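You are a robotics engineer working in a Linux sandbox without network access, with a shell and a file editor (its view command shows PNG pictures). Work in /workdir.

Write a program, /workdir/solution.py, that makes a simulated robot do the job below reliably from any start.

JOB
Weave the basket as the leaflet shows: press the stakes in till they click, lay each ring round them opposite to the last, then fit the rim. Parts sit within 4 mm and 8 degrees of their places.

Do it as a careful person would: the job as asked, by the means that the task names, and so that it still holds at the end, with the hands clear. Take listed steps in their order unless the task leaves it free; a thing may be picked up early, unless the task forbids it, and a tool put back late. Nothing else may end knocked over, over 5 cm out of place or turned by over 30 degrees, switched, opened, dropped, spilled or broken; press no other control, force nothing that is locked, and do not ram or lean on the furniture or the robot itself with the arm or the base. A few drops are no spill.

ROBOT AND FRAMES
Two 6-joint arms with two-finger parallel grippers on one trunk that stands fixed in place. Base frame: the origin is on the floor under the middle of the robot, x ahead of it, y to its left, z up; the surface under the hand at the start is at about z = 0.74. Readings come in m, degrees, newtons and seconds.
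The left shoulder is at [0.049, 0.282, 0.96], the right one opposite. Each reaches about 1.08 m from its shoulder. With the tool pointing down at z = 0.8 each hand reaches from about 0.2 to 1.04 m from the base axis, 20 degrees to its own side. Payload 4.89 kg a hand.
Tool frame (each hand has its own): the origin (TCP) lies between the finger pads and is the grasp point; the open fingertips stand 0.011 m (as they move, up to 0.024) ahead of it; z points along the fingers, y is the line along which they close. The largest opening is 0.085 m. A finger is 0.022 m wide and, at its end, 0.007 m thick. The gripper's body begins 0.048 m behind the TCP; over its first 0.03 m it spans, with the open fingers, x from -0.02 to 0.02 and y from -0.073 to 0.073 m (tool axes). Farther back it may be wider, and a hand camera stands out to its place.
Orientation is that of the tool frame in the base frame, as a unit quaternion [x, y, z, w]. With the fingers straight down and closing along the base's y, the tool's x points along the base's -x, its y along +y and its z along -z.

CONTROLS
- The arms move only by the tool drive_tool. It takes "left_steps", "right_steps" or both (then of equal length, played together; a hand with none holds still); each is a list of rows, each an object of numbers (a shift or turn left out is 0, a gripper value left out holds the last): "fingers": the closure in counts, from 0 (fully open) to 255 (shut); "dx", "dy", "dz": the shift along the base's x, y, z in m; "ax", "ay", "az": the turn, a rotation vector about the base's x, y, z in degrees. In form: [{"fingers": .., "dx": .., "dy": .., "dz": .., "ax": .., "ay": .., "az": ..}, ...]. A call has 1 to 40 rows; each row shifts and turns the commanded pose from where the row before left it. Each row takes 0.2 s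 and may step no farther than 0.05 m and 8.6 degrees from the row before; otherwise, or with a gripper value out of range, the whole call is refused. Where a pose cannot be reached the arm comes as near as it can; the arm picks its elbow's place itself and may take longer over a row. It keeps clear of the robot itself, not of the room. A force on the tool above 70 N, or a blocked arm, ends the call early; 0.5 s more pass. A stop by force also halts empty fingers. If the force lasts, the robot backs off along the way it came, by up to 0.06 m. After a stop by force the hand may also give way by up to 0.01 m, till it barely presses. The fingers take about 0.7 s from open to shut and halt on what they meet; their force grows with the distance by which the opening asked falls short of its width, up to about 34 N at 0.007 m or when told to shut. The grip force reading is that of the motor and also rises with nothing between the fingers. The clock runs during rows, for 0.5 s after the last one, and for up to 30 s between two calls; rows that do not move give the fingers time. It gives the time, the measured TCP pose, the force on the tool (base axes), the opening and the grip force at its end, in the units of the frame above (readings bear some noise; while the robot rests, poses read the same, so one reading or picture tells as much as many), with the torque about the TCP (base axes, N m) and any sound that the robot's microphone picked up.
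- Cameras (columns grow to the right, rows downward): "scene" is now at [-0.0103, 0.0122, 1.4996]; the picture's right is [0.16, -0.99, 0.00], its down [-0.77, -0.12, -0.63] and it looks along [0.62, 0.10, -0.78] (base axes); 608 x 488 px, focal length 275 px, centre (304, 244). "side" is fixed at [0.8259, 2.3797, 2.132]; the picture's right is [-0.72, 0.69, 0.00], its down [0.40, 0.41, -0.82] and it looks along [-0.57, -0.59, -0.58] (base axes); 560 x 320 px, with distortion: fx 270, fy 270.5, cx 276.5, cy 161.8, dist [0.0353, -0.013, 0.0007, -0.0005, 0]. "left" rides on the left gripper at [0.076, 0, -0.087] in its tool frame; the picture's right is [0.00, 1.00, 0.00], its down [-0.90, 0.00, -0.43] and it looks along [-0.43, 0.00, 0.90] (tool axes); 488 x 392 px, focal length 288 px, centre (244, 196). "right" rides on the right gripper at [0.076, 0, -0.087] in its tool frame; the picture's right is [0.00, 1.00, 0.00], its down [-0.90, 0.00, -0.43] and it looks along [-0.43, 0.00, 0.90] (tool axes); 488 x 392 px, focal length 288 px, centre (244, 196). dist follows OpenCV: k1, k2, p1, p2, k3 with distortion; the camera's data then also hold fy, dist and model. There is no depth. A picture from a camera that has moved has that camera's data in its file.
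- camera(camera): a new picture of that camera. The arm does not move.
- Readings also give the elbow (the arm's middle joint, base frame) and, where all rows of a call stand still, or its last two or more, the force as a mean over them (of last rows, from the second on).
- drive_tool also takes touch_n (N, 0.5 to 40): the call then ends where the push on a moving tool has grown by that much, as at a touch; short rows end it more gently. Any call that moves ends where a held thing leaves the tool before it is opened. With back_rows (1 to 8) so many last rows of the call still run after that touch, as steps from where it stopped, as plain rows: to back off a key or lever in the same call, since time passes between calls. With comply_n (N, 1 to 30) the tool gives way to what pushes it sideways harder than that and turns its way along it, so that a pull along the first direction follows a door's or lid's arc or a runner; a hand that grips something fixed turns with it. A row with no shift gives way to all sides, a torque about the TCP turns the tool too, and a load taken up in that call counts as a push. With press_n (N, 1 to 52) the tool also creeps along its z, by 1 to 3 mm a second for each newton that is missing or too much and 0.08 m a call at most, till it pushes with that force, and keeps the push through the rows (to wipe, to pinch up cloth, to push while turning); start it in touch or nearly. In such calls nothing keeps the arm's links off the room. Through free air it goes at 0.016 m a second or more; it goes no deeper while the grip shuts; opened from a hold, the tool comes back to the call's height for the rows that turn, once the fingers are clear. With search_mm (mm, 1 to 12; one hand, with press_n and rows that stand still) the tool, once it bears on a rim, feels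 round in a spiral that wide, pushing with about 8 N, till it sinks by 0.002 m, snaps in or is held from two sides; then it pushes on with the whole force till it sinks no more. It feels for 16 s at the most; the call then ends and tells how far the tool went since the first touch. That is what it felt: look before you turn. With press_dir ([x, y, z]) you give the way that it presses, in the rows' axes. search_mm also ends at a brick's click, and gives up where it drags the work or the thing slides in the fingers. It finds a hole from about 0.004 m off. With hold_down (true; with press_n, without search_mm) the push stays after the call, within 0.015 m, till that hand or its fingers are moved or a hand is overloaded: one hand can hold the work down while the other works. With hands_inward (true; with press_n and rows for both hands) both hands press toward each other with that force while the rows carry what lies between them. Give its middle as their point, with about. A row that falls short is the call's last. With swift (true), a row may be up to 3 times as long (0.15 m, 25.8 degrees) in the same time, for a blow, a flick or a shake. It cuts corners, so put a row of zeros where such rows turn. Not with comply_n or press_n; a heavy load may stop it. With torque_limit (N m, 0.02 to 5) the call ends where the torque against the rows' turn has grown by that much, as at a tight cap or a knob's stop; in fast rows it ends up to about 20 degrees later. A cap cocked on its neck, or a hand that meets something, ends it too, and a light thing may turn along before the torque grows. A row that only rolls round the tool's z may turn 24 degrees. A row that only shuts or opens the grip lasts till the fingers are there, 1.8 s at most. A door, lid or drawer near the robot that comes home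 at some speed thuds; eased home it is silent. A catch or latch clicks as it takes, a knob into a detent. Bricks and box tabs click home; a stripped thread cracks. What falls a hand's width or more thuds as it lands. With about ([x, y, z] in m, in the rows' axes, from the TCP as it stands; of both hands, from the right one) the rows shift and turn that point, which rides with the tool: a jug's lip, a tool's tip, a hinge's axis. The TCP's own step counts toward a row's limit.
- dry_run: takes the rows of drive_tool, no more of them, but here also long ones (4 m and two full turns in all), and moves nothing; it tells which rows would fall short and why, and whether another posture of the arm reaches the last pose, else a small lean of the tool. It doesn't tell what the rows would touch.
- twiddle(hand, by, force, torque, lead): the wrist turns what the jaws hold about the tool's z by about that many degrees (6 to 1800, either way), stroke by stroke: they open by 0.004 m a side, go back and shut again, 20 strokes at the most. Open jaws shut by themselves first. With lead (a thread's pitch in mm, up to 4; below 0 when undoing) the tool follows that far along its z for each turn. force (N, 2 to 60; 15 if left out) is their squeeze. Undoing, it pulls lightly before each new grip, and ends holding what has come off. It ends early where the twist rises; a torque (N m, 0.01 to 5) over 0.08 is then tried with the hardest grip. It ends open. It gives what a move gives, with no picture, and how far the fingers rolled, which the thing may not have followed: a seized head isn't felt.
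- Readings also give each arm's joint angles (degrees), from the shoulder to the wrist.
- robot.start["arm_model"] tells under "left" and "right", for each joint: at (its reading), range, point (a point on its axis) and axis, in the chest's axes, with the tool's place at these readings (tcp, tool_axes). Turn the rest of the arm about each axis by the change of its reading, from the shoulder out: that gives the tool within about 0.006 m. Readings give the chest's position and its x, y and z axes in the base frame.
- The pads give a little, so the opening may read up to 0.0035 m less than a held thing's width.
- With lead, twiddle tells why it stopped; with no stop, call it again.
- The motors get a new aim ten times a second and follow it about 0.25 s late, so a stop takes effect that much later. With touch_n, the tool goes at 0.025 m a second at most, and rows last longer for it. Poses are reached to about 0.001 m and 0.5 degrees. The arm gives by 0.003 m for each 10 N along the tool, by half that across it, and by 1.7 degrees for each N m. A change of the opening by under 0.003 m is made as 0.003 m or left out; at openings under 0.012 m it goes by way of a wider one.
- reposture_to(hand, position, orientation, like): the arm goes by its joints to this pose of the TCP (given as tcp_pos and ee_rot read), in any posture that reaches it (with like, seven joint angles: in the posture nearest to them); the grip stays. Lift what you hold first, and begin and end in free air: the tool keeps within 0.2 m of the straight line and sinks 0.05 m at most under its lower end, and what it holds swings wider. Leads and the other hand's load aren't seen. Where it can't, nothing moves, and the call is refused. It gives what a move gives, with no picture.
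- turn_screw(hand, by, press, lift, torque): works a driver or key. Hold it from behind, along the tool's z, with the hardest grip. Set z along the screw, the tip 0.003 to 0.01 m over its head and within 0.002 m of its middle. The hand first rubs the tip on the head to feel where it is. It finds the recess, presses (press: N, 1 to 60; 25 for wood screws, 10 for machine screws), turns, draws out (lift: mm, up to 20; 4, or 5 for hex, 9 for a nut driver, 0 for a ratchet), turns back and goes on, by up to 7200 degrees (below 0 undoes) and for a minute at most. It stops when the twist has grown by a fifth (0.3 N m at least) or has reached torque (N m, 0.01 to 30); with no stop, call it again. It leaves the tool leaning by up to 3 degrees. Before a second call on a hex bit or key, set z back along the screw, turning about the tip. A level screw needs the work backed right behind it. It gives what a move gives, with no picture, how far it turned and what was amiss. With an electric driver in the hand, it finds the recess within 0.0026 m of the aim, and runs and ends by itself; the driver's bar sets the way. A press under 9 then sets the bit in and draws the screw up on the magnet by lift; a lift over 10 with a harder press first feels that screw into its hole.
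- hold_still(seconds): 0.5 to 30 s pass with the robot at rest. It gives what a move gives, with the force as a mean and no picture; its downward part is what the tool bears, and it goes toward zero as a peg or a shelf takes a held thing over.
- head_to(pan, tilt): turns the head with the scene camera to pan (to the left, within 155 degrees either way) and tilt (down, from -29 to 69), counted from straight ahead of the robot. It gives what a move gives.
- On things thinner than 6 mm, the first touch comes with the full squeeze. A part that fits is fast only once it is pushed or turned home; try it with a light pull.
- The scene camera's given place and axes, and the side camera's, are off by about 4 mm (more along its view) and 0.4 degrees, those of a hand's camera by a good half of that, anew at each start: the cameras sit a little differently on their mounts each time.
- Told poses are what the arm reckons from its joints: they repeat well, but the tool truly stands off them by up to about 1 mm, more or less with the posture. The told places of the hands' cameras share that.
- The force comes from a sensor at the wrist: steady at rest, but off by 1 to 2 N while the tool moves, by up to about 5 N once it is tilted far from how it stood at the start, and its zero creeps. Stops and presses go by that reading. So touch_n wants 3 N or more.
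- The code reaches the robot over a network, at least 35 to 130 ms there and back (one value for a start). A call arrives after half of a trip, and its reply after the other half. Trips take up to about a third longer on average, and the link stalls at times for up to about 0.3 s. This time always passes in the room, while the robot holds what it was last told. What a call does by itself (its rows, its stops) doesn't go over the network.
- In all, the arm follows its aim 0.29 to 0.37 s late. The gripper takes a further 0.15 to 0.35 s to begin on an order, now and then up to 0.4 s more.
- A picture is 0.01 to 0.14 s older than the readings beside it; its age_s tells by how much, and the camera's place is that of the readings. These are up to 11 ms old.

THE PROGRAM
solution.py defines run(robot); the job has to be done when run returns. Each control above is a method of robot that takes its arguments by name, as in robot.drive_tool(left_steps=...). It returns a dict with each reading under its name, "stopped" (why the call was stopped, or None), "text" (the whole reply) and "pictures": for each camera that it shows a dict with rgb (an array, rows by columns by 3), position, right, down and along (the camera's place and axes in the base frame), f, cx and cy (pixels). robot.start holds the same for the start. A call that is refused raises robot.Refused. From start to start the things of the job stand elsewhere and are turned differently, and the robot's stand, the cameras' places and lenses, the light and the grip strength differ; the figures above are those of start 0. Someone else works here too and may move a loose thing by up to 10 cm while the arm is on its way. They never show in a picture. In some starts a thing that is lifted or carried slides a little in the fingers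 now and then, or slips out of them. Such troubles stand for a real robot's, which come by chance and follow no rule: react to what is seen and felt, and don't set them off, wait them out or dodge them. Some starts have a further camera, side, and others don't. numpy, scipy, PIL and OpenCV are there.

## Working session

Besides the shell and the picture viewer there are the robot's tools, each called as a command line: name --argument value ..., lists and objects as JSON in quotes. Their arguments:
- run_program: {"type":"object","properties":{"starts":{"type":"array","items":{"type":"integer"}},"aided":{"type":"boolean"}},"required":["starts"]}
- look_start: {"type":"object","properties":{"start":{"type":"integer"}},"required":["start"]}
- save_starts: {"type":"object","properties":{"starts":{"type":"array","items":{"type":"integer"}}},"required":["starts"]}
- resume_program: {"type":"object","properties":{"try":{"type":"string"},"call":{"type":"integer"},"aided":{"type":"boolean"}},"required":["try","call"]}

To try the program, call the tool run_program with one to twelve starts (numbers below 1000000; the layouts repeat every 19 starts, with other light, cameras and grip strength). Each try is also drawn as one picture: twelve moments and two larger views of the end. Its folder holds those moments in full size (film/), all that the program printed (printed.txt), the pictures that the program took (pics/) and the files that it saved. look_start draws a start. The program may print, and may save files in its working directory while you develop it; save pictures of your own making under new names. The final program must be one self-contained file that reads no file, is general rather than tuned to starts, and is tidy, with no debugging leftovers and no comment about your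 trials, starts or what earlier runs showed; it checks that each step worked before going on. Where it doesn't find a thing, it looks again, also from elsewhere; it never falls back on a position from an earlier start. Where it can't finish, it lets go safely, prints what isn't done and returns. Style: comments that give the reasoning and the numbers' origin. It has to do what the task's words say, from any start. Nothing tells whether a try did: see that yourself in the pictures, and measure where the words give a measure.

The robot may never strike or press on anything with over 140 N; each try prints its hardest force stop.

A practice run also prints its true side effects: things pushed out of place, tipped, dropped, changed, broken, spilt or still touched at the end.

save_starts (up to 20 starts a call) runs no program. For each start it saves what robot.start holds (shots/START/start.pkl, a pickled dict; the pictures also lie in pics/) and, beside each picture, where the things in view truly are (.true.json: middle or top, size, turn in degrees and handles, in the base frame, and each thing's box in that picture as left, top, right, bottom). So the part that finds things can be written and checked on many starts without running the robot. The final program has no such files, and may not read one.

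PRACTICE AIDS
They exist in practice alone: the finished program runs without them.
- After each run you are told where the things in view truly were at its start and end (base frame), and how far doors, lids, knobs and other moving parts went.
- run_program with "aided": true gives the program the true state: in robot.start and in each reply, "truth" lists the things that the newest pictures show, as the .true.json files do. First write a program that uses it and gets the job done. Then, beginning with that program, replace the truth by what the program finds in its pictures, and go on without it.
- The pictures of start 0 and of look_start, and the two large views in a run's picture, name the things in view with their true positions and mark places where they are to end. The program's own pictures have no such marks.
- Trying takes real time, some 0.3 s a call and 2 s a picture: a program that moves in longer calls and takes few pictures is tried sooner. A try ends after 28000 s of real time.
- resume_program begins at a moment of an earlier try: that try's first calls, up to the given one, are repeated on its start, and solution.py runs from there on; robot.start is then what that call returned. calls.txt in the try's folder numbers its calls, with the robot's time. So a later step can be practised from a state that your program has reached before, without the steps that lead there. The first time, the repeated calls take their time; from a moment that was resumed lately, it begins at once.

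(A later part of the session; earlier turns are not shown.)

run_program --starts '[82,83,84,85,86,87,88]'

```text
start 82: the program ran to its end; ended at 763 s after 371 calls; force stops 0; side effects: none; picture: runs/033_start82/film.png
truly, at the start (base frame, m): orange wavy ring middle [0.625, 0.152, 0.745], turned -97.0 degrees; orange wavy ring middle [0.624, -0.248, 0.745], turned -51.0 degrees; white wavy ring middle [0.782, 0.292, 0.745], turned -87.0 degrees; green wavy ring middle [0.764, -0.118, 0.745], turned -169.0 degrees; green wavy ring middle [0.567, -0.089, 0.745], turned -120.0 degrees; white wavy ring middle [0.603, 0.281, 0.745], turned -26.0 degrees; orange wavy ring middle [0.757, -0.256, 0.745], turned -93.0 degrees; orange wavy ring middle [0.802, 0.155, 0.745], turned -70.0 degrees; basket rim middle [0.847, 0.016, 0.744], turned -81.0 degrees; rolled paper stake middle [0.858, -0.177, 0.802], turned 90.0 degrees; rolled paper stake middle [0.858, -0.217, 0.802], turned 90.0 degrees; rolled paper stake middle [0.858, -0.257, 0.801], turned 90.0 degrees; rolled paper stake middle [0.902, -0.137, 0.802], turned 90.0 degrees; rolled paper stake middle [0.902, -0.177, 0.802], turned 90.0 degrees; rolled paper stake middle [0.902, -0.217, 0.802], turned 90.0 degrees; rolled paper stake middle [0.902, -0.257, 0.801], turned 90.0 degrees
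truly, at the end (base frame, m): orange wavy ring middle [0.706, 0.019, 0.773], turned -90.0 degrees; orange wavy ring middle [0.707, 0.017, 0.783], turned -44.0 degrees; white wavy ring middle [0.705, 0.017, 0.822], turned -44.0 degrees; green wavy ring middle [0.706, 0.017, 0.813], turned -180.0 degrees; green wavy ring middle [0.705, 0.018, 0.803], turned -135.0 degrees; white wavy ring middle [0.706, 0.017, 0.793], turned -89.0 degrees; orange wavy ring middle [0.705, 0.017, 0.832], turned -180.0 degrees; orange wavy ring middle [0.704, 0.018, 0.842], turned -44.0 degrees; basket rim middle [0.705, 0.017, 0.851], turned -90.0 degrees; rolled paper stake middle [0.677, 0.045, 0.812], turned 135.0 degrees; rolled paper stake middle [0.705, 0.057, 0.812], turned -151.0 degrees; rolled paper stake middle [0.677, -0.011, 0.812], turned -165.0 degrees; rolled paper stake middle [0.706, -0.023, 0.812], turned 120.0 degrees; rolled paper stake middle [0.665, 0.017, 0.812], turned 166.0 degrees; rolled paper stake middle [0.734, 0.046, 0.812], turned 60.0 degrees; rolled paper stake middle [0.745, 0.018, 0.812], turned -180.0 degrees
The stake slipped from the fingers.
The rim slipped from the fingers.
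Done: eight stakes clicked in; eight rings and the rim seen in their places.

start 83: the program ran to its end; ended at 675 s after 320 calls; force stops 0; side effects: none; picture: runs/033_start83/film.png
truly, at the start (base frame, m): orange wavy ring middle [0.609, 0.123, 0.745], turned -119.0 degrees; orange wavy ring middle [0.69, -0.248, 0.745], turned -45.0 degrees; white wavy ring middle [0.815, 0.286, 0.745], turned -78.0 degrees; green wavy ring middle [0.81, -0.122, 0.745], turned -52.0 degrees; green wavy ring middle [0.681, -0.11, 0.745], turned -95.0 degrees; white wavy ring middle [0.655, 0.27, 0.745], turned -40.0 degrees; orange wavy ring middle [0.81, -0.247, 0.745], turned -97.0 degrees; orange wavy ring middle [0.832, 0.158, 0.745], turned -58.0 degrees; basket rim middle [0.91, 0.013, 0.744], turned -89.0 degrees; rolled paper stake middle [0.908, -0.138, 0.802], turned 90.0 degrees; rolled paper stake middle [0.908, -0.178, 0.802], turned 90.0 degrees; rolled paper stake middle [0.908, -0.218, 0.802], turned 90.0 degrees; rolled paper stake middle [0.908, -0.258, 0.801], turned 90.0 degrees; rolled paper stake middle [0.952, -0.138, 0.802], turned 90.0 degrees; rolled paper stake middle [0.952, -0.177, 0.802], turned 90.0 degrees; rolled paper stake middle [0.952, -0.217, 0.802], turned 90.0 degrees
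truly, at the end (base frame, m): orange wavy ring middle [0.755, 0.019, 0.773], turned -90.0 degrees; orange wavy ring middle [0.756, 0.017, 0.783], turned -44.0 degrees; white wavy ring middle [0.756, 0.017, 0.822], turned -47.0 degrees; green wavy ring middle [0.756, 0.017, 0.813], turned -1.0 degrees; green wavy ring middle [0.756, 0.017, 0.803], turned -45.0 degrees; white wavy ring middle [0.755, 0.016, 0.793], turned -91.0 degrees; orange wavy ring middle [0.755, 0.017, 0.832], turned -91.0 degrees; orange wavy ring middle [0.755, 0.017, 0.842], turned -46.0 degrees; basket rim middle [0.754, 0.017, 0.851], turned -137.0 degrees; rolled paper stake middle [0.727, 0.047, 0.812], turned 134.0 degrees; rolled paper stake middle [0.756, 0.058, 0.812], turned 149.0 degrees; rolled paper stake middle [0.726, -0.01, 0.812], turned -167.0 degrees; rolled paper stake middle [0.754, -0.022, 0.812], turned 118.0 degrees; rolled paper stake middle [0.715, 0.019, 0.812], turned 164.0 degrees; rolled paper stake middle [0.784, 0.045, 0.812], turned -32.0 degrees; rolled paper stake middle [0.795, 0.017, 0.812], turned -167.0 degrees
Done: eight stakes clicked in; eight rings and the rim seen in their places.

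start 84: the program ran to its end; ended at 644 s after 337 calls; force stops 0; side effects: none; picture: runs/033_start84/film.png
truly, at the start (base frame, m): orange wavy ring middle [0.47, 0.259, 0.745], turned -139.0 degrees; orange wavy ring middle [0.484, -0.099, 0.745], turned -83.0 degrees; white wavy ring middle [0.735, 0.441, 0.745], turned -91.0 degrees; green wavy ring middle [0.71, 0.028, 0.745], turned -52.0 degrees; green wavy ring middle [0.492, 0.064, 0.745], turned -95.0 degrees; white wavy ring middle [0.535, 0.41, 0.745], turned -40.0 degrees; orange wavy ring middle [0.681, -0.102, 0.745], turned -102.0 degrees; orange wavy ring middle [0.751, 0.314, 0.745], turned 15.0 degrees; basket rim middle [0.806, 0.161, 0.744], turned -178.0 degrees; rolled paper stake middle [0.808, 0.012, 0.802], turned 90.0 degrees; rolled paper stake middle [0.808, -0.028, 0.802], turned 90.0 degrees; rolled paper stake middle [0.808, -0.068, 0.802], turned 90.0 degrees; rolled paper stake middle [0.808, -0.108, 0.801], turned 90.0 degrees; rolled paper stake middle [0.852, 0.012, 0.802], turned 90.0 degrees; rolled paper stake middle [0.852, -0.027, 0.802], turned 90.0 degrees; rolled paper stake middle [0.852, -0.067, 0.802], turned 90.0 degrees
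truly, at the end (base frame, m): orange wavy ring middle [0.655, 0.168, 0.842], turned -132.0 degrees; orange wavy ring middle [0.657, 0.167, 0.773], turned -86.0 degrees; white wavy ring middle [0.655, 0.168, 0.822], turned -42.0 degrees; green wavy ring middle [0.655, 0.168, 0.803], turned -43.0 degrees; green wavy ring middle [0.656, 0.168, 0.813], turned -88.0 degrees; white wavy ring middle [0.656, 0.166, 0.793], turned -87.0 degrees; orange wavy ring middle [0.657, 0.168, 0.783], turned -131.0 degrees; orange wavy ring middle [0.655, 0.168, 0.832], turned 3.0 degrees; basket rim middle [0.655, 0.168, 0.851], turned -177.0 degrees; rolled paper stake middle [0.626, 0.195, 0.812], turned 123.0 degrees; rolled paper stake middle [0.654, 0.208, 0.812], turned 138.0 degrees; rolled paper stake middle [0.629, 0.138, 0.812], turned 93.0 degrees; rolled paper stake middle [0.657, 0.128, 0.812], turned 122.0 degrees; rolled paper stake middle [0.616, 0.166, 0.812], turned 107.0 degrees; rolled paper stake middle [0.682, 0.197, 0.812], turned 33.0 degrees; rolled paper stake middle [0.695, 0.169, 0.812], turned 78.0 degrees
Done: eight stakes clicked in; eight rings and the rim seen in their places.

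start 85: the program ran to its end; ended at 693 s after 330 calls; force stops 0; side effects: none; picture: runs/033_start85/film.png
truly, at the start (base frame, m): orange wavy ring middle [0.469, 0.056, 0.745], turned -122.0 degrees; orange wavy ring middle [0.424, -0.246, 0.745], turned -15.0 degrees; white wavy ring middle [0.722, 0.283, 0.745], turned -96.0 degrees; green wavy ring middle [0.647, -0.122, 0.745], turned -51.0 degrees; green wavy ring middle [0.472, -0.101, 0.745], turned -127.0 degrees; white wavy ring middle [0.469, 0.233, 0.745], turned -55.0 degrees; orange wavy ring middle [0.669, -0.249, 0.745], turned -84.0 degrees; orange wavy ring middle [0.674, 0.154, 0.745], turned -81.0 degrees; basket rim middle [0.76, 0.017, 0.744], turned -80.0 degrees; rolled paper stake middle [0.758, -0.138, 0.802], turned 90.0 degrees; rolled paper stake middle [0.758, -0.178, 0.802], turned 90.0 degrees; rolled paper stake middle [0.758, -0.218, 0.802], turned 90.0 degrees; rolled paper stake middle [0.758, -0.258, 0.801], turned 90.0 degrees; rolled paper stake middle [0.802, -0.138, 0.802], turned 90.0 degrees; rolled paper stake middle [0.802, -0.177, 0.802], turned 90.0 degrees; rolled paper stake middle [0.802, -0.217, 0.802], turned 90.0 degrees
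truly, at the end (base frame, m): orange wavy ring middle [0.605, 0.018, 0.842], turned -135.0 degrees; orange wavy ring middle [0.605, 0.018, 0.773], turned 2.0 degrees; white wavy ring middle [0.606, 0.017, 0.822], turned -134.0 degrees; green wavy ring middle [0.606, 0.017, 0.813], turned -90.0 degrees; green wavy ring middle [0.607, 0.017, 0.803], turned -133.0 degrees; white wavy ring middle [0.607, 0.017, 0.793], turned -90.0 degrees; orange wavy ring middle [0.605, 0.016, 0.783], turned -45.0 degrees; orange wavy ring middle [0.605, 0.017, 0.832], turned -89.0 degrees; basket rim middle [0.606, 0.017, 0.851], turned -90.0 degrees; rolled paper stake middle [0.577, 0.045, 0.812], turned 136.0 degrees; rolled paper stake middle [0.605, 0.057, 0.812], turned 151.0 degrees; rolled paper stake middle [0.577, -0.011, 0.812], turned -165.0 degrees; rolled paper stake middle [0.606, -0.023, 0.812], turned 121.0 degrees; rolled paper stake middle [0.565, 0.017, 0.812], turned 166.0 degrees; rolled paper stake middle [0.633, 0.046, 0.812], turned 165.0 degrees; rolled paper stake middle [0.645, 0.018, 0.812], turned -179.0 degrees
Done: eight stakes clicked in; eight rings and the rim seen in their places.

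start 86: the program ran to its end; ended at 687 s after 330 calls; force stops 0; side effects: none; picture: runs/033_start86/film.png
truly, at the start (base frame, m): orange wavy ring middle [0.437, 0.119, 0.745], turned -87.0 degrees; orange wavy ring middle [0.504, -0.256, 0.745], turned -49.0 degrees; white wavy ring middle [0.697, 0.283, 0.745], turned -82.0 degrees; green wavy ring middle [0.66, -0.122, 0.745], turned -52.0 degrees; green wavy ring middle [0.417, -0.02, 0.745], turned -99.0 degrees; white wavy ring middle [0.56, 0.285, 0.745], turned -69.0 degrees; orange wavy ring middle [0.66, -0.249, 0.745], turned -92.0 degrees; orange wavy ring middle [0.751, 0.152, 0.745], turned -103.0 degrees; basket rim middle [0.76, 0.018, 0.744], turned -80.0 degrees; rolled paper stake middle [0.758, -0.137, 0.802], turned 90.0 degrees; rolled paper stake middle [0.758, -0.177, 0.802], turned 90.0 degrees; rolled paper stake middle [0.758, -0.217, 0.802], turned 90.0 degrees; rolled paper stake middle [0.758, -0.257, 0.801], turned 90.0 degrees; rolled paper stake middle [0.802, -0.137, 0.802], turned 90.0 degrees; rolled paper stake middle [0.802, -0.177, 0.802], turned 90.0 degrees; rolled paper stake middle [0.802, -0.217, 0.802], turned 90.0 degrees
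truly, at the end (base frame, m): orange wavy ring middle [0.605, 0.019, 0.832], turned -89.0 degrees; orange wavy ring middle [0.606, 0.019, 0.773], turned -91.0 degrees; white wavy ring middle [0.605, 0.018, 0.822], turned -45.0 degrees; green wavy ring middle [0.606, 0.018, 0.803], turned -45.0 degrees; green wavy ring middle [0.606, 0.018, 0.813], turned -90.0 degrees; white wavy ring middle [0.605, 0.017, 0.793], turned -91.0 degrees; orange wavy ring middle [0.605, 0.02, 0.783], turned -45.0 degrees; orange wavy ring middle [0.605, 0.018, 0.842], turned -135.0 degrees; basket rim middle [0.604, 0.018, 0.851], turned -135.0 degrees; rolled paper stake middle [0.576, 0.046, 0.812], turned 135.0 degrees; rolled paper stake middle [0.605, 0.058, 0.812], turned 150.0 degrees; rolled paper stake middle [0.576, -0.011, 0.812], turned -165.0 degrees; rolled paper stake middle [0.605, -0.022, 0.812], turned 120.0 degrees; rolled paper stake middle [0.565, 0.018, 0.812], turned 165.0 degrees; rolled paper stake middle [0.633, 0.046, 0.812], turned -15.0 degrees; rolled paper stake middle [0.645, 0.018, 0.812], turned -165.0 degrees
Done: eight stakes clicked in; eight rings and the rim seen in their places.

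start 87: the program ran to its end; ended at 650 s after 318 calls; force stops 0; side effects: none; picture: runs/033_start87/film.png
truly, at the start (base frame, m): orange wavy ring middle [0.472, 0.106, 0.745], turned -120.0 degrees; orange wavy ring middle [0.54, -0.247, 0.745], turned -45.0 degrees; white wavy ring middle [0.66, 0.283, 0.745], turned -83.0 degrees; green wavy ring middle [0.66, -0.122, 0.745], turned -52.0 degrees; green wavy ring middle [0.443, -0.056, 0.745], turned -88.0 degrees; white wavy ring middle [0.478, 0.253, 0.745], turned -8.0 degrees; orange wavy ring middle [0.66, -0.247, 0.745], turned -97.0 degrees; orange wavy ring middle [0.66, 0.158, 0.745], turned -45.0 degrees; basket rim middle [0.76, 0.018, 0.744], turned -80.0 degrees; rolled paper stake middle [0.758, -0.137, 0.802], turned 90.0 degrees; rolled paper stake middle [0.758, -0.177, 0.802], turned 90.0 degrees; rolled paper stake middle [0.758, -0.217, 0.802], turned 90.0 degrees; rolled paper stake middle [0.758, -0.257, 0.802], turned 90.0 degrees; rolled paper stake middle [0.802, -0.137, 0.802], turned 90.0 degrees; rolled paper stake middle [0.802, -0.177, 0.802], turned 90.0 degrees; rolled paper stake middle [0.802, -0.217, 0.802], turned 90.0 degrees
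truly, at the end (base frame, m): orange wavy ring middle [0.605, 0.018, 0.783], turned -47.0 degrees; orange wavy ring middle [0.605, 0.018, 0.842], turned -44.0 degrees; white wavy ring middle [0.606, 0.019, 0.822], turned -135.0 degrees; green wavy ring middle [0.606, 0.018, 0.813], turned -90.0 degrees; green wavy ring middle [0.605, 0.017, 0.803], turned -135.0 degrees; white wavy ring middle [0.606, 0.017, 0.793], turned -90.0 degrees; orange wavy ring middle [0.605, 0.019, 0.773], turned -88.0 degrees; orange wavy ring middle [0.605, 0.017, 0.832], turned -90.0 degrees; basket rim middle [0.605, 0.019, 0.851], turned -45.0 degrees; rolled paper stake middle [0.577, 0.046, 0.812], turned 135.0 degrees; rolled paper stake middle [0.605, 0.058, 0.812], turned 150.0 degrees; rolled paper stake middle [0.577, -0.011, 0.812], turned -164.0 degrees; rolled paper stake middle [0.605, -0.022, 0.812], turned 121.0 degrees; rolled paper stake middle [0.565, 0.018, 0.812], turned 165.0 degrees; rolled paper stake middle [0.633, 0.046, 0.812], turned 165.0 degrees; rolled paper stake middle [0.645, 0.018, 0.812], turned -165.0 degrees
Done: eight stakes clicked in; eight rings and the rim seen in their places.

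start 88: the program ran to its end; ended at 712 s after 337 calls; force stops 0; side effects: none; picture: runs/033_start88/film.png
truly, at the start (base frame, m): orange wavy ring middle [0.485, 0.212, 0.745], turned -74.0 degrees; orange wavy ring middle [0.539, -0.149, 0.745], turned -51.0 degrees; white wavy ring middle [0.713, 0.385, 0.745], turned -83.0 degrees; green wavy ring middle [0.71, -0.022, 0.745], turned -52.0 degrees; green wavy ring middle [0.477, 0.046, 0.745], turned 130.0 degrees; white wavy ring middle [0.556, 0.366, 0.745], turned -67.0 degrees; orange wavy ring middle [0.689, -0.153, 0.745], turned -94.0 degrees; orange wavy ring middle [0.71, 0.258, 0.745], turned -45.0 degrees; basket rim middle [0.808, 0.118, 0.744], turned -88.0 degrees; rolled paper stake middle [0.808, -0.037, 0.802], turned 90.0 degrees; rolled paper stake middle [0.808, -0.077, 0.802], turned 90.0 degrees; rolled paper stake middle [0.808, -0.117, 0.802], turned 90.0 degrees; rolled paper stake middle [0.808, -0.157, 0.801], turned 90.0 degrees; rolled paper stake middle [0.852, -0.037, 0.802], turned 90.0 degrees; rolled paper stake middle [0.852, -0.077, 0.802], turned 90.0 degrees; rolled paper stake middle [0.852, -0.117, 0.802], turned 90.0 degrees
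truly, at the end (base frame, m): orange wavy ring middle [0.656, 0.116, 0.773], turned -90.0 degrees; orange wavy ring middle [0.655, 0.118, 0.842], turned -45.0 degrees; white wavy ring middle [0.656, 0.118, 0.793], turned 180.0 degrees; green wavy ring middle [0.656, 0.117, 0.813], turned -90.0 degrees; green wavy ring middle [0.655, 0.116, 0.803], turned 133.0 degrees; white wavy ring middle [0.656, 0.118, 0.822], turned -45.0 degrees; orange wavy ring middle [0.656, 0.118, 0.832], turned -180.0 degrees; orange wavy ring middle [0.656, 0.118, 0.783], turned -45.0 degrees; basket rim middle [0.655, 0.118, 0.851], turned -90.0 degrees; rolled paper stake middle [0.626, 0.146, 0.812], turned 46.0 degrees; rolled paper stake middle [0.654, 0.157, 0.812], turned 73.0 degrees; rolled paper stake middle [0.626, 0.089, 0.812], turned 90.0 degrees; rolled paper stake middle [0.655, 0.077, 0.812], turned 120.0 degrees; rolled paper stake middle [0.615, 0.117, 0.812], turned 165.0 degrees; rolled paper stake middle [0.683, 0.146, 0.812], turned 60.0 degrees; rolled paper stake middle [0.695, 0.117, 0.812], turned 75.0 degrees
Done: eight stakes clicked in; eight rings and the rim seen in their places.
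```

run_program --starts '[89,90,91,92,93,94]'

```text
start 89: the program ran to its end; ended at 642 s after 318 calls; force stops 0; side effects: none; picture: runs/034_start89/film.png
truly, at the start (base frame, m): orange wavy ring middle [0.5, 0.116, 0.745], turned -132.0 degrees; orange wavy ring middle [0.47, -0.139, 0.745], turned -15.0 degrees; white wavy ring middle [0.726, 0.332, 0.745], turned -84.0 degrees; green wavy ring middle [0.71, -0.072, 0.745], turned -52.0 degrees; green wavy ring middle [0.59, -0.072, 0.745], turned -90.0 degrees; white wavy ring middle [0.52, 0.326, 0.745], turned -33.0 degrees; orange wavy ring middle [0.719, -0.192, 0.745], turned -90.0 degrees; orange wavy ring middle [0.746, 0.208, 0.745], turned -41.0 degrees; basket rim middle [0.81, 0.068, 0.744], turned -80.0 degrees; rolled paper stake middle [0.808, -0.087, 0.802], turned 90.0 degrees; rolled paper stake middle [0.808, -0.127, 0.802], turned 90.0 degrees; rolled paper stake middle [0.808, -0.167, 0.802], turned 90.0 degrees; rolled paper stake middle [0.808, -0.207, 0.801], turned 90.0 degrees; rolled paper stake middle [0.852, -0.087, 0.802], turned 90.0 degrees; rolled paper stake middle [0.852, -0.127, 0.802], turned 90.0 degrees; rolled paper stake middle [0.852, -0.167, 0.802], turned 90.0 degrees
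truly, at the end (base frame, m): orange wavy ring middle [0.655, 0.067, 0.832], turned -179.0 degrees; orange wavy ring middle [0.657, 0.067, 0.783], turned -42.0 degrees; white wavy ring middle [0.655, 0.068, 0.822], turned -134.0 degrees; green wavy ring middle [0.655, 0.067, 0.813], turned -88.0 degrees; green wavy ring middle [0.656, 0.067, 0.803], turned -44.0 degrees; white wavy ring middle [0.655, 0.066, 0.793], turned -88.0 degrees; orange wavy ring middle [0.656, 0.069, 0.773], turned -88.0 degrees; orange wavy ring middle [0.654, 0.068, 0.842], turned -44.0 degrees; basket rim middle [0.655, 0.067, 0.851], turned -44.0 degrees; rolled paper stake middle [0.626, 0.095, 0.812], turned 62.0 degrees; rolled paper stake middle [0.654, 0.108, 0.812], turned 151.0 degrees; rolled paper stake middle [0.628, 0.039, 0.812], turned -164.0 degrees; rolled paper stake middle [0.656, 0.028, 0.812], turned 121.0 degrees; rolled paper stake middle [0.615, 0.067, 0.812], turned 167.0 degrees; rolled paper stake middle [0.683, 0.097, 0.812], turned 166.0 degrees; rolled paper stake middle [0.695, 0.069, 0.812], turned -179.0 degrees
Done: eight stakes clicked in; eight rings and the rim seen in their places.

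start 90: the program ran to its end; ended at 690 s after 325 calls; force stops 0; side effects: none; picture: runs/034_start90/film.png
truly, at the start (base frame, m): orange wavy ring middle [0.606, 0.059, 0.745], turned -92.0 degrees; orange wavy ring middle [0.627, -0.254, 0.745], turned -30.0 degrees; white wavy ring middle [0.832, 0.28, 0.745], turned -86.0 degrees; green wavy ring middle [0.81, -0.122, 0.745], turned -52.0 degrees; green wavy ring middle [0.598, -0.097, 0.745], turned -108.0 degrees; white wavy ring middle [0.617, 0.248, 0.745], turned -33.0 degrees; orange wavy ring middle [0.796, -0.248, 0.745], turned -91.0 degrees; orange wavy ring middle [0.81, 0.158, 0.745], turned -45.0 degrees; basket rim middle [0.91, 0.018, 0.744], turned -80.0 degrees; rolled paper stake middle [0.908, -0.137, 0.802], turned 90.0 degrees; rolled paper stake middle [0.908, -0.177, 0.802], turned 90.0 degrees; rolled paper stake middle [0.908, -0.217, 0.802], turned 90.0 degrees; rolled paper stake middle [0.908, -0.257, 0.801], turned 90.0 degrees; rolled paper stake middle [0.952, -0.137, 0.802], turned 90.0 degrees; rolled paper stake middle [0.952, -0.177, 0.802], turned 90.0 degrees; rolled paper stake middle [0.952, -0.217, 0.802], turned 90.0 degrees
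truly, at the end (base frame, m): orange wavy ring middle [0.757, 0.018, 0.783], turned -134.0 degrees; orange wavy ring middle [0.756, 0.016, 0.773], turned -91.0 degrees; white wavy ring middle [0.755, 0.018, 0.822], turned -135.0 degrees; green wavy ring middle [0.755, 0.018, 0.803], turned -45.0 degrees; green wavy ring middle [0.755, 0.017, 0.813], turned -180.0 degrees; white wavy ring middle [0.756, 0.019, 0.793], turned 0.0 degrees; orange wavy ring middle [0.754, 0.017, 0.832], turned -180.0 degrees; orange wavy ring middle [0.754, 0.017, 0.842], turned -45.0 degrees; basket rim middle [0.755, 0.018, 0.851], turned 0.0 degrees; rolled paper stake middle [0.727, 0.046, 0.812], turned 135.0 degrees; rolled paper stake middle [0.755, 0.058, 0.812], turned 150.0 degrees; rolled paper stake middle [0.727, -0.011, 0.812], turned -166.0 degrees; rolled paper stake middle [0.755, -0.022, 0.812], turned 120.0 degrees; rolled paper stake middle [0.715, 0.018, 0.812], turned 90.0 degrees; rolled paper stake middle [0.784, 0.046, 0.812], turned -16.0 degrees; rolled paper stake middle [0.795, 0.018, 0.812], turned -165.0 degrees
Done: eight stakes clicked in; eight rings and the rim seen in their places.

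start 91: the program ran to its end; ended at 657 s after 322 calls; force stops 0; side effects: none; picture: runs/034_start91/film.png
truly, at the start (base frame, m): orange wavy ring middle [0.465, 0.29, 0.745], turned -84.0 degrees; orange wavy ring middle [0.54, -0.098, 0.745], turned -45.0 degrees; white wavy ring middle [0.675, 0.44, 0.745], turned -85.0 degrees; green wavy ring middle [0.66, 0.028, 0.745], turned -52.0 degrees; green wavy ring middle [0.447, 0.116, 0.745], turned -70.0 degrees; white wavy ring middle [0.48, 0.432, 0.745], turned -44.0 degrees; orange wavy ring middle [0.674, -0.1, 0.745], turned -97.0 degrees; orange wavy ring middle [0.721, 0.309, 0.745], turned -98.0 degrees; basket rim middle [0.76, 0.167, 0.744], turned -80.0 degrees; rolled paper stake middle [0.758, 0.012, 0.802], turned 90.0 degrees; rolled paper stake middle [0.758, -0.028, 0.802], turned 90.0 degrees; rolled paper stake middle [0.758, -0.108, 0.801], turned 90.0 degrees; rolled paper stake middle [0.802, -0.027, 0.802], turned 90.0 degrees; rolled paper stake middle [0.802, -0.067, 0.802], turned 90.0 degrees; rolled paper stake middle [0.802, -0.108, 0.801], turned 90.0 degrees; paper shade middle [0.61, -0.202, 0.775], turned -90.0 degrees
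truly, at the end (base frame, m): orange wavy ring middle [0.605, 0.169, 0.842], turned -45.0 degrees; orange wavy ring middle [0.606, 0.169, 0.773], turned -1.0 degrees; white wavy ring middle [0.606, 0.168, 0.822], turned -45.0 degrees; green wavy ring middle [0.605, 0.168, 0.813], turned 0.0 degrees; green wavy ring middle [0.606, 0.168, 0.803], turned -45.0 degrees; white wavy ring middle [0.606, 0.168, 0.793], turned -1.0 degrees; orange wavy ring middle [0.607, 0.168, 0.783], turned -136.0 degrees; orange wavy ring middle [0.605, 0.168, 0.832], turned -180.0 degrees; basket rim middle [0.605, 0.168, 0.851], turned -45.0 degrees; rolled paper stake middle [0.577, 0.196, 0.812], turned 120.0 degrees; rolled paper stake middle [0.605, 0.207, 0.812], turned 135.0 degrees; rolled paper stake middle [0.577, 0.139, 0.812], turned 91.0 degrees; rolled paper stake middle [0.605, 0.127, 0.812], turned 118.0 degrees; rolled paper stake middle [0.565, 0.167, 0.812], turned -179.0 degrees; rolled paper stake middle [0.633, 0.195, 0.812], turned 90.0 degrees; rolled paper stake middle [0.645, 0.167, 0.812], turned 121.0 degrees
Done: eight stakes clicked in; eight rings and the rim seen in their places.

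start 92: the program ran to its end; ended at 673 s after 344 calls; force stops 0; side effects: none; picture: runs/034_start92/film.png
truly, at the start (base frame, m): orange wavy ring middle [0.549, 0.247, 0.745], turned -88.0 degrees; orange wavy ring middle [0.59, -0.148, 0.745], turned -45.0 degrees; white wavy ring middle [0.726, 0.377, 0.745], turned -90.0 degrees; green wavy ring middle [0.71, -0.022, 0.745], turned -52.0 degrees; green wavy ring middle [0.501, 0.068, 0.745], turned -107.0 degrees; white wavy ring middle [0.59, 0.382, 0.745], turned -38.0 degrees; orange wavy ring middle [0.714, -0.154, 0.745], turned -82.0 degrees; orange wavy ring middle [0.71, 0.257, 0.745], turned -45.0 degrees; basket rim middle [0.81, 0.117, 0.744], turned -80.0 degrees; rolled paper stake middle [0.808, -0.038, 0.802], turned 90.0 degrees; rolled paper stake middle [0.808, -0.078, 0.802], turned 90.0 degrees; rolled paper stake middle [0.808, -0.118, 0.802], turned 90.0 degrees; rolled paper stake middle [0.808, -0.158, 0.801], turned 90.0 degrees; rolled paper stake middle [0.852, -0.117, 0.802], turned 90.0 degrees; rolled paper stake middle [0.852, -0.158, 0.801], turned 90.0 degrees; paper shade middle [0.66, -0.252, 0.775], turned -90.0 degrees
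truly, at the end (base frame, m): orange wavy ring middle [0.655, 0.117, 0.842], turned -43.0 degrees; orange wavy ring middle [0.657, 0.117, 0.783], turned -42.0 degrees; white wavy ring middle [0.655, 0.117, 0.822], turned -133.0 degrees; green wavy ring middle [0.656, 0.117, 0.803], turned -43.0 degrees; green wavy ring middle [0.655, 0.117, 0.813], turned -88.0 degrees; white wavy ring middle [0.656, 0.117, 0.793], turned -178.0 degrees; orange wavy ring middle [0.656, 0.119, 0.773], turned -88.0 degrees; orange wavy ring middle [0.655, 0.118, 0.832], turned -88.0 degrees; basket rim middle [0.655, 0.117, 0.851], turned -43.0 degrees; rolled paper stake middle [0.626, 0.145, 0.812], turned 76.0 degrees; rolled paper stake middle [0.654, 0.158, 0.812], turned 76.0 degrees; rolled paper stake middle [0.627, 0.089, 0.812], turned -163.0 degrees; rolled paper stake middle [0.656, 0.078, 0.812], turned 121.0 degrees; rolled paper stake middle [0.615, 0.117, 0.812], turned 167.0 degrees; rolled paper stake middle [0.682, 0.147, 0.812], turned 166.0 degrees; rolled paper stake middle [0.695, 0.119, 0.812], turned 166.0 degrees
Done: eight stakes clicked in; eight rings and the rim seen in their places.

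start 93: the program ran to its end; ended at 634 s after 320 calls; force stops 0; side effects: none; picture: runs/034_start93/film.png
truly, at the start (base frame, m): orange wavy ring middle [0.494, 0.091, 0.745], turned -130.0 degrees; orange wavy ring middle [0.492, -0.244, 0.745], turned -21.0 degrees; white wavy ring middle [0.71, 0.283, 0.745], turned -83.0 degrees; green wavy ring middle [0.71, -0.122, 0.745], turned -52.0 degrees; green wavy ring middle [0.496, -0.072, 0.745], turned -52.0 degrees; white wavy ring middle [0.534, 0.256, 0.745], turned -62.0 degrees; orange wavy ring middle [0.702, -0.243, 0.745], turned -91.0 degrees; orange wavy ring middle [0.71, 0.158, 0.745], turned -45.0 degrees; basket rim middle [0.81, 0.018, 0.744], turned -80.0 degrees; rolled paper stake middle [0.808, -0.137, 0.802], turned 90.0 degrees; rolled paper stake middle [0.808, -0.217, 0.802], turned 90.0 degrees; rolled paper stake middle [0.808, -0.257, 0.801], turned 90.0 degrees; rolled paper stake middle [0.852, -0.137, 0.802], turned 90.0 degrees; rolled paper stake middle [0.852, -0.177, 0.802], turned 90.0 degrees; rolled paper stake middle [0.852, -0.217, 0.802], turned 90.0 degrees; rolled paper stake middle [0.852, -0.257, 0.801], turned 90.0 degrees
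truly, at the end (base frame, m): orange wavy ring middle [0.655, 0.017, 0.842], turned -136.0 degrees; orange wavy ring middle [0.655, 0.018, 0.832], turned -1.0 degrees; white wavy ring middle [0.654, 0.018, 0.822], turned -46.0 degrees; green wavy ring middle [0.655, 0.018, 0.813], turned -91.0 degrees; green wavy ring middle [0.655, 0.018, 0.803], turned -45.0 degrees; white wavy ring middle [0.656, 0.017, 0.793], turned -90.0 degrees; orange wavy ring middle [0.656, 0.018, 0.773], turned -90.0 degrees; orange wavy ring middle [0.657, 0.018, 0.783], turned -45.0 degrees; basket rim middle [0.655, 0.018, 0.851], turned -45.0 degrees; rolled paper stake middle [0.627, 0.046, 0.812], turned 135.0 degrees; rolled paper stake middle [0.656, 0.057, 0.812], turned 150.0 degrees; rolled paper stake middle [0.627, -0.011, 0.812], turned -166.0 degrees; rolled paper stake middle [0.655, -0.023, 0.812], turned 119.0 degrees; rolled paper stake middle [0.615, 0.018, 0.812], turned 164.0 degrees; rolled paper stake middle [0.684, 0.045, 0.812], turned 164.0 degrees; rolled paper stake middle [0.695, 0.017, 0.812], turned 180.0 degrees
Done: eight stakes clicked in; eight rings and the rim seen in their places.

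start 94: the program ran to its end; ended at 696 s after 361 calls; force stops 0; side effects: none; picture: runs/034_start94/film.png
truly, at the start (base frame, m): orange wavy ring middle [0.489, 0.253, 0.745], turned -91.0 degrees; orange wavy ring middle [0.45, -0.147, 0.745], turned -20.0 degrees; white wavy ring middle [0.682, 0.39, 0.745], turned -84.0 degrees; green wavy ring middle [0.66, -0.022, 0.745], turned -52.0 degrees; green wavy ring middle [0.527, -0.012, 0.745], turned -90.0 degrees; white wavy ring middle [0.54, 0.382, 0.745], turned -38.0 degrees; orange wavy ring middle [0.653, -0.15, 0.745], turned -95.0 degrees; orange wavy ring middle [0.712, 0.257, 0.745], turned -35.0 degrees; basket rim middle [0.76, 0.117, 0.744], turned -80.0 degrees; rolled paper stake middle [0.758, -0.038, 0.802], turned 90.0 degrees; rolled paper stake middle [0.758, -0.078, 0.802], turned 90.0 degrees; rolled paper stake middle [0.758, -0.118, 0.802], turned 90.0 degrees; rolled paper stake middle [0.758, -0.158, 0.801], turned 90.0 degrees; rolled paper stake middle [0.802, -0.117, 0.802], turned 90.0 degrees; rolled paper stake middle [0.802, -0.158, 0.801], turned 90.0 degrees; paper shade middle [0.61, -0.252, 0.775], turned -90.0 degrees
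truly, at the end (base frame, m): orange wavy ring middle [0.606, 0.116, 0.773], turned -90.0 degrees; orange wavy ring middle [0.605, 0.118, 0.842], turned 46.0 degrees; white wavy ring middle [0.605, 0.119, 0.822], turned -135.0 degrees; green wavy ring middle [0.605, 0.117, 0.813], turned -90.0 degrees; green wavy ring middle [0.606, 0.117, 0.803], turned -45.0 degrees; white wavy ring middle [0.606, 0.116, 0.793], turned -179.0 degrees; orange wavy ring middle [0.607, 0.117, 0.783], turned -134.0 degrees; orange wavy ring middle [0.605, 0.118, 0.832], turned -89.0 degrees; basket rim middle [0.605, 0.117, 0.851], turned -90.0 degrees; rolled paper stake middle [0.576, 0.145, 0.812], turned 75.0 degrees; rolled paper stake middle [0.605, 0.157, 0.812], turned 76.0 degrees; rolled paper stake middle [0.577, 0.088, 0.812], turned -165.0 degrees; rolled paper stake middle [0.605, 0.077, 0.812], turned 120.0 degrees; rolled paper stake middle [0.565, 0.117, 0.812], turned 165.0 degrees; rolled paper stake middle [0.633, 0.145, 0.812], turned -16.0 degrees; rolled paper stake middle [0.645, 0.117, 0.812], turned -164.0 degrees
The orange ring slipped from the fingers.
The rim slipped from the fingers.
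Done: eight stakes clicked in; eight rings and the rim seen in their places.
```

run_program --starts '[95,96,97,98,99,100]'

```text
start 95: the program ran to its end; ended at 680 s after 352 calls; force stops 0; side effects: none; picture: runs/035_start95/film.png
truly, at the start (base frame, m): orange wavy ring middle [0.413, 0.153, 0.745], turned -90.0 degrees; orange wavy ring middle [0.54, -0.148, 0.745], turned -45.0 degrees; white wavy ring middle [0.708, 0.388, 0.745], turned -82.0 degrees; green wavy ring middle [0.66, -0.022, 0.745], turned -52.0 degrees; green wavy ring middle [0.505, -0.016, 0.745], turned -96.0 degrees; white wavy ring middle [0.531, 0.283, 0.745], turned -3.0 degrees; orange wavy ring middle [0.66, -0.147, 0.745], turned -97.0 degrees; orange wavy ring middle [0.66, 0.257, 0.745], turned -45.0 degrees; basket rim middle [0.76, 0.117, 0.744], turned -80.0 degrees; rolled paper stake middle [0.758, -0.038, 0.802], turned 90.0 degrees; rolled paper stake middle [0.758, -0.078, 0.802], turned 90.0 degrees; rolled paper stake middle [0.758, -0.118, 0.802], turned 90.0 degrees; rolled paper stake middle [0.758, -0.158, 0.801], turned 90.0 degrees; rolled paper stake middle [0.802, -0.077, 0.802], turned 90.0 degrees; rolled paper stake middle [0.802, -0.117, 0.802], turned 90.0 degrees; rolled paper stake middle [0.802, -0.158, 0.801], turned 90.0 degrees
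truly, at the end (base frame, m): orange wavy ring middle [0.605, 0.116, 0.773], turned -89.0 degrees; orange wavy ring middle [0.605, 0.118, 0.832], turned -90.0 degrees; white wavy ring middle [0.605, 0.117, 0.822], turned -135.0 degrees; green wavy ring middle [0.604, 0.117, 0.813], turned -89.0 degrees; green wavy ring middle [0.606, 0.118, 0.803], turned -45.0 degrees; white wavy ring middle [0.606, 0.117, 0.793], turned -90.0 degrees; orange wavy ring middle [0.605, 0.117, 0.842], turned -135.0 degrees; orange wavy ring middle [0.607, 0.117, 0.783], turned -45.0 degrees; basket rim middle [0.605, 0.117, 0.851], turned -45.0 degrees; rolled paper stake middle [0.577, 0.145, 0.812], turned 75.0 degrees; rolled paper stake middle [0.605, 0.157, 0.812], turned 75.0 degrees; rolled paper stake middle [0.577, 0.089, 0.812], turned -165.0 degrees; rolled paper stake middle [0.605, 0.077, 0.812], turned 120.0 degrees; rolled paper stake middle [0.565, 0.117, 0.812], turned 165.0 degrees; rolled paper stake middle [0.633, 0.145, 0.812], turned 166.0 degrees; rolled paper stake middle [0.645, 0.117, 0.812], turned -165.0 degrees
Done: eight stakes clicked in; eight rings and the rim seen in their places.

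start 96: the program ran to its end; ended at 749 s after 375 calls; force stops 0; side effects: none; picture: runs/035_start96/film.png
truly, at the start (base frame, m): orange wavy ring middle [0.575, 0.146, 0.745], turned -78.0 degrees; orange wavy ring middle [0.59, -0.248, 0.745], turned -45.0 degrees; white wavy ring middle [0.71, 0.283, 0.745], turned -83.0 degrees; green wavy ring middle [0.71, -0.122, 0.745], turned -52.0 degrees; green wavy ring middle [0.493, -0.026, 0.745], turned -67.0 degrees; white wavy ring middle [0.59, 0.282, 0.745], turned -38.0 degrees; orange wavy ring middle [0.715, -0.25, 0.745], turned -97.0 degrees; orange wavy ring middle [0.71, 0.157, 0.745], turned -45.0 degrees; basket rim middle [0.81, 0.017, 0.744], turned -80.0 degrees; rolled paper stake middle [0.808, -0.138, 0.802], turned 90.0 degrees; rolled paper stake middle [0.808, -0.178, 0.802], turned 90.0 degrees; rolled paper stake middle [0.808, -0.218, 0.802], turned 90.0 degrees; rolled paper stake middle [0.808, -0.258, 0.801], turned 90.0 degrees; rolled paper stake middle [0.852, -0.138, 0.802], turned 90.0 degrees; rolled paper stake middle [0.852, -0.177, 0.802], turned 90.0 degrees; rolled paper stake middle [0.852, -0.217, 0.802], turned 90.0 degrees
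truly, at the end (base frame, m): orange wavy ring middle [0.657, 0.018, 0.773], turned -90.0 degrees; orange wavy ring middle [0.655, 0.017, 0.842], turned -46.0 degrees; white wavy ring middle [0.656, 0.018, 0.822], turned -46.0 degrees; green wavy ring middle [0.655, 0.017, 0.813], turned -91.0 degrees; green wavy ring middle [0.657, 0.017, 0.803], turned -46.0 degrees; white wavy ring middle [0.656, 0.017, 0.793], turned -91.0 degrees; orange wavy ring middle [0.656, 0.018, 0.832], turned -91.0 degrees; orange wavy ring middle [0.657, 0.016, 0.783], turned -45.0 degrees; basket rim middle [0.655, 0.017, 0.851], turned -91.0 degrees; rolled paper stake middle [0.628, 0.046, 0.812], turned 134.0 degrees; rolled paper stake middle [0.656, 0.057, 0.812], turned 149.0 degrees; rolled paper stake middle [0.627, -0.011, 0.812], turned -165.0 degrees; rolled paper stake middle [0.655, -0.023, 0.812], turned 119.0 degrees; rolled paper stake middle [0.615, 0.018, 0.812], turned 165.0 degrees; rolled paper stake middle [0.684, 0.045, 0.812], turned 29.0 degrees; rolled paper stake middle [0.695, 0.017, 0.812], turned -165.0 degrees
The stake slipped from the fingers.
Done: eight stakes clicked in; eight rings and the rim seen in their places.

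start 97: the program ran to its end; ended at 668 s after 329 calls; force stops 0; side effects: none; picture: runs/035_start97/film.png
truly, at the start (base frame, m): orange wavy ring middle [0.482, 0.222, 0.745], turned -101.0 degrees; orange wavy ring middle [0.54, -0.148, 0.745], turned -45.0 degrees; white wavy ring middle [0.66, 0.383, 0.745], turned -83.0 degrees; green wavy ring middle [0.66, -0.022, 0.745], turned -52.0 degrees; green wavy ring middle [0.474, 0.01, 0.745], turned -79.0 degrees; white wavy ring middle [0.531, 0.37, 0.745], turned -52.0 degrees; orange wavy ring middle [0.66, -0.147, 0.745], turned -97.0 degrees; orange wavy ring middle [0.66, 0.257, 0.745], turned -45.0 degrees; basket rim middle [0.757, 0.119, 0.744], turned -83.0 degrees; rolled paper stake middle [0.758, -0.078, 0.802], turned 90.0 degrees; rolled paper stake middle [0.758, -0.118, 0.802], turned 90.0 degrees; rolled paper stake middle [0.758, -0.158, 0.801], turned 90.0 degrees; rolled paper stake middle [0.802, -0.077, 0.802], turned 90.0 degrees; rolled paper stake middle [0.802, -0.117, 0.802], turned 90.0 degrees; rolled paper stake middle [0.802, -0.158, 0.801], turned 90.0 degrees; paper shade middle [0.61, -0.252, 0.775], turned -90.0 degrees
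truly, at the end (base frame, m): orange wavy ring middle [0.605, 0.118, 0.832], turned 179.0 degrees; orange wavy ring middle [0.606, 0.118, 0.773], turned 0.0 degrees; white wavy ring middle [0.606, 0.117, 0.822], turned -136.0 degrees; green wavy ring middle [0.606, 0.118, 0.803], turned -46.0 degrees; green wavy ring middle [0.606, 0.116, 0.813], turned -91.0 degrees; white wavy ring middle [0.606, 0.117, 0.793], turned -90.0 degrees; orange wavy ring middle [0.606, 0.117, 0.783], turned -135.0 degrees; orange wavy ring middle [0.605, 0.116, 0.842], turned -45.0 degrees; basket rim middle [0.605, 0.116, 0.851], turned -45.0 degrees; rolled paper stake middle [0.577, 0.145, 0.812], turned 70.0 degrees; rolled paper stake middle [0.606, 0.157, 0.812], turned 75.0 degrees; rolled paper stake middle [0.577, 0.089, 0.812], turned -165.0 degrees; rolled paper stake middle [0.605, 0.077, 0.812], turned 119.0 degrees; rolled paper stake middle [0.565, 0.117, 0.812], turned 164.0 degrees; rolled paper stake middle [0.634, 0.145, 0.812], turned 164.0 degrees; rolled paper stake middle [0.645, 0.117, 0.812], turned 164.0 degrees
Done: eight stakes clicked in; eight rings and the rim seen in their places.

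start 98: the program ran to its end; ended at 650 s after 329 calls; force stops 0; side effects: none; picture: runs/035_start98/film.png
truly, at the start (base frame, m): orange wavy ring middle [0.623, 0.255, 0.745], turned -87.0 degrees; orange wavy ring middle [0.64, -0.148, 0.745], turned -45.0 degrees; white wavy ring middle [0.76, 0.389, 0.745], turned -84.0 degrees; green wavy ring middle [0.76, -0.022, 0.745], turned -52.0 degrees; green wavy ring middle [0.533, 0.017, 0.745], turned -63.0 degrees; white wavy ring middle [0.64, 0.382, 0.745], turned -38.0 degrees; orange wavy ring middle [0.76, -0.147, 0.745], turned -97.0 degrees; orange wavy ring middle [0.782, 0.256, 0.745], turned -61.0 degrees; basket rim middle [0.857, 0.112, 0.744], turned -90.0 degrees; rolled paper stake middle [0.858, -0.038, 0.802], turned 90.0 degrees; rolled paper stake middle [0.858, -0.078, 0.802], turned 90.0 degrees; rolled paper stake middle [0.858, -0.118, 0.802], turned 90.0 degrees; rolled paper stake middle [0.858, -0.158, 0.801], turned 90.0 degrees; rolled paper stake middle [0.902, -0.038, 0.802], turned 90.0 degrees; rolled paper stake middle [0.902, -0.077, 0.802], turned 90.0 degrees; rolled paper stake middle [0.902, -0.117, 0.802], turned 90.0 degrees
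truly, at the end (base frame, m): orange wavy ring middle [0.705, 0.118, 0.842], turned -46.0 degrees; orange wavy ring middle [0.705, 0.118, 0.773], turned -1.0 degrees; white wavy ring middle [0.705, 0.117, 0.822], turned -46.0 degrees; green wavy ring middle [0.706, 0.117, 0.803], turned -46.0 degrees; green wavy ring middle [0.706, 0.117, 0.813], turned -91.0 degrees; white wavy ring middle [0.706, 0.117, 0.793], turned 179.0 degrees; orange wavy ring middle [0.704, 0.118, 0.783], turned -46.0 degrees; orange wavy ring middle [0.704, 0.117, 0.832], turned -91.0 degrees; basket rim middle [0.705, 0.118, 0.851], turned -46.0 degrees; rolled paper stake middle [0.677, 0.146, 0.812], turned 59.0 degrees; rolled paper stake middle [0.705, 0.158, 0.812], turned 149.0 degrees; rolled paper stake middle [0.676, 0.09, 0.812], turned -166.0 degrees; rolled paper stake middle [0.704, 0.078, 0.812], turned 119.0 degrees; rolled paper stake middle [0.665, 0.118, 0.812], turned 164.0 degrees; rolled paper stake middle [0.733, 0.145, 0.812], turned -2.0 degrees; rolled paper stake middle [0.745, 0.117, 0.812], turned -166.0 degrees
Done: eight stakes clicked in; eight rings and the rim seen in their places.

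start 99: the program ran to its end; ended at 687 s after 338 calls; force stops 0; side effects: none; picture: runs/035_start99/film.png
truly, at the start (base frame, m): orange wavy ring middle [0.532, 0.24, 0.745], turned -84.0 degrees; orange wavy ring middle [0.59, -0.147, 0.745], turned -45.0 degrees; white wavy ring middle [0.71, 0.383, 0.745], turned -83.0 degrees; green wavy ring middle [0.71, -0.022, 0.745], turned -52.0 degrees; green wavy ring middle [0.501, 0.021, 0.745], turned -70.0 degrees; white wavy ring middle [0.549, 0.378, 0.745], turned -47.0 degrees; orange wavy ring middle [0.71, -0.147, 0.745], turned -97.0 degrees; orange wavy ring middle [0.712, 0.257, 0.745], turned -46.0 degrees; basket rim middle [0.81, 0.118, 0.744], turned -80.0 degrees; rolled paper stake middle [0.808, -0.037, 0.802], turned 90.0 degrees; rolled paper stake middle [0.808, -0.077, 0.802], turned 90.0 degrees; rolled paper stake middle [0.808, -0.117, 0.802], turned 90.0 degrees; rolled paper stake middle [0.808, -0.157, 0.801], turned 90.0 degrees; rolled paper stake middle [0.852, -0.037, 0.802], turned 90.0 degrees; rolled paper stake middle [0.852, -0.077, 0.802], turned 90.0 degrees; rolled paper stake middle [0.852, -0.117, 0.802], turned 90.0 degrees
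truly, at the end (base frame, m): orange wavy ring middle [0.655, 0.118, 0.832], turned -90.0 degrees; orange wavy ring middle [0.656, 0.118, 0.773], turned 2.0 degrees; white wavy ring middle [0.655, 0.119, 0.822], turned -135.0 degrees; green wavy ring middle [0.656, 0.119, 0.803], turned -45.0 degrees; green wavy ring middle [0.656, 0.117, 0.813], turned -90.0 degrees; white wavy ring middle [0.657, 0.117, 0.793], turned -90.0 degrees; orange wavy ring middle [0.657, 0.118, 0.783], turned -135.0 degrees; orange wavy ring middle [0.655, 0.118, 0.842], turned -44.0 degrees; basket rim middle [0.655, 0.118, 0.851], turned -134.0 degrees; rolled paper stake middle [0.627, 0.146, 0.812], turned 75.0 degrees; rolled paper stake middle [0.655, 0.157, 0.812], turned 76.0 degrees; rolled paper stake middle [0.627, 0.089, 0.812], turned -165.0 degrees; rolled paper stake middle [0.656, 0.077, 0.812], turned 121.0 degrees; rolled paper stake middle [0.615, 0.117, 0.812], turned 166.0 degrees; rolled paper stake middle [0.684, 0.146, 0.812], turned 166.0 degrees; rolled paper stake middle [0.695, 0.118, 0.812], turned 150.0 degrees
Done: eight stakes clicked in; eight rings and the rim seen in their places.

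start 100: the program ran to its end; ended at 673 s after 319 calls; force stops 0; side effects: none; picture: runs/035_start100/film.png
truly, at the start (base frame, m): orange wavy ring middle [0.669, 0.151, 0.745], turned -92.0 degrees; orange wavy ring middle [0.69, -0.248, 0.745], turned -45.0 degrees; white wavy ring middle [0.881, 0.291, 0.745], turned -93.0 degrees; green wavy ring middle [0.81, -0.122, 0.745], turned -52.0 degrees; green wavy ring middle [0.583, -0.048, 0.745], turned -111.0 degrees; white wavy ring middle [0.69, 0.282, 0.745], turned -38.0 degrees; orange wavy ring middle [0.81, -0.247, 0.745], turned -97.0 degrees; orange wavy ring middle [0.834, 0.169, 0.745], turned 13.0 degrees; basket rim middle [0.895, 0.021, 0.744], turned -80.0 degrees; rolled paper stake middle [0.908, -0.138, 0.802], turned 90.0 degrees; rolled paper stake middle [0.908, -0.178, 0.802], turned 90.0 degrees; rolled paper stake middle [0.908, -0.218, 0.802], turned 90.0 degrees; rolled paper stake middle [0.908, -0.258, 0.801], turned 90.0 degrees; rolled paper stake middle [0.952, -0.138, 0.802], turned 90.0 degrees; rolled paper stake middle [0.952, -0.177, 0.802], turned 90.0 degrees; rolled paper stake middle [0.952, -0.217, 0.802], turned 90.0 degrees
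truly, at the end (base frame, m): orange wavy ring middle [0.757, 0.019, 0.773], turned -89.0 degrees; orange wavy ring middle [0.757, 0.017, 0.783], turned -44.0 degrees; white wavy ring middle [0.755, 0.017, 0.822], turned -134.0 degrees; green wavy ring middle [0.756, 0.017, 0.813], turned -180.0 degrees; green wavy ring middle [0.756, 0.017, 0.803], turned -44.0 degrees; white wavy ring middle [0.755, 0.017, 0.793], turned 0.0 degrees; orange wavy ring middle [0.755, 0.017, 0.832], turned -89.0 degrees; orange wavy ring middle [0.756, 0.018, 0.842], turned 46.0 degrees; basket rim middle [0.755, 0.018, 0.851], turned -89.0 degrees; rolled paper stake middle [0.727, 0.046, 0.812], turned 136.0 degrees; rolled paper stake middle [0.755, 0.058, 0.812], turned 151.0 degrees; rolled paper stake middle [0.728, -0.011, 0.812], turned -165.0 degrees; rolled paper stake middle [0.756, -0.022, 0.812], turned 120.0 degrees; rolled paper stake middle [0.716, 0.017, 0.812], turned 166.0 degrees; rolled paper stake middle [0.783, 0.046, 0.812], turned 0.0 degrees; rolled paper stake middle [0.796, 0.018, 0.812], turned -165.0 degrees
Done: eight stakes clicked in; eight rings and the rim seen in their places.
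```

```bash
cd /workdir; md5sum solution.py runs/035_start100/solution.py; grep -c slipped runs/03[345]_*/printed.txt | grep -v ':0'; python - <<'E'
import glob, cv2, numpy as np
T=[]
for r in sorted(glob.glob('runs/03[345]_*'),key=lambda r:int(r.split('start')[1])):
    f=sorted(glob.glob(r+'/pics/*.png'), key=lambda f:int(f.split('/')[-1].split('_')[0]))[-1]
    im=cv2.imread(f)[86:326,124:364].copy(); cv2.putText(im,r.split('start')[1],(4,22),0,.7,(0,255,255),2); T.append(im)
T+=[T[0]*0]*(-len(T)%5)
cv2.imwrite('v/ends2.png',np.vstack([np.hstack(T[i:i+5]) for i in range(0,len(T),5)]))
E
```

```text
ee7c729ab8ca9d0846bf5e4460486c24  solution.py
ee7c729ab8ca9d0846bf5e4460486c24  runs/035_start100/solution.py
runs/033_start82/printed.txt:2
runs/034_start94/printed.txt:2
runs/035_start96/printed.txt:1
```

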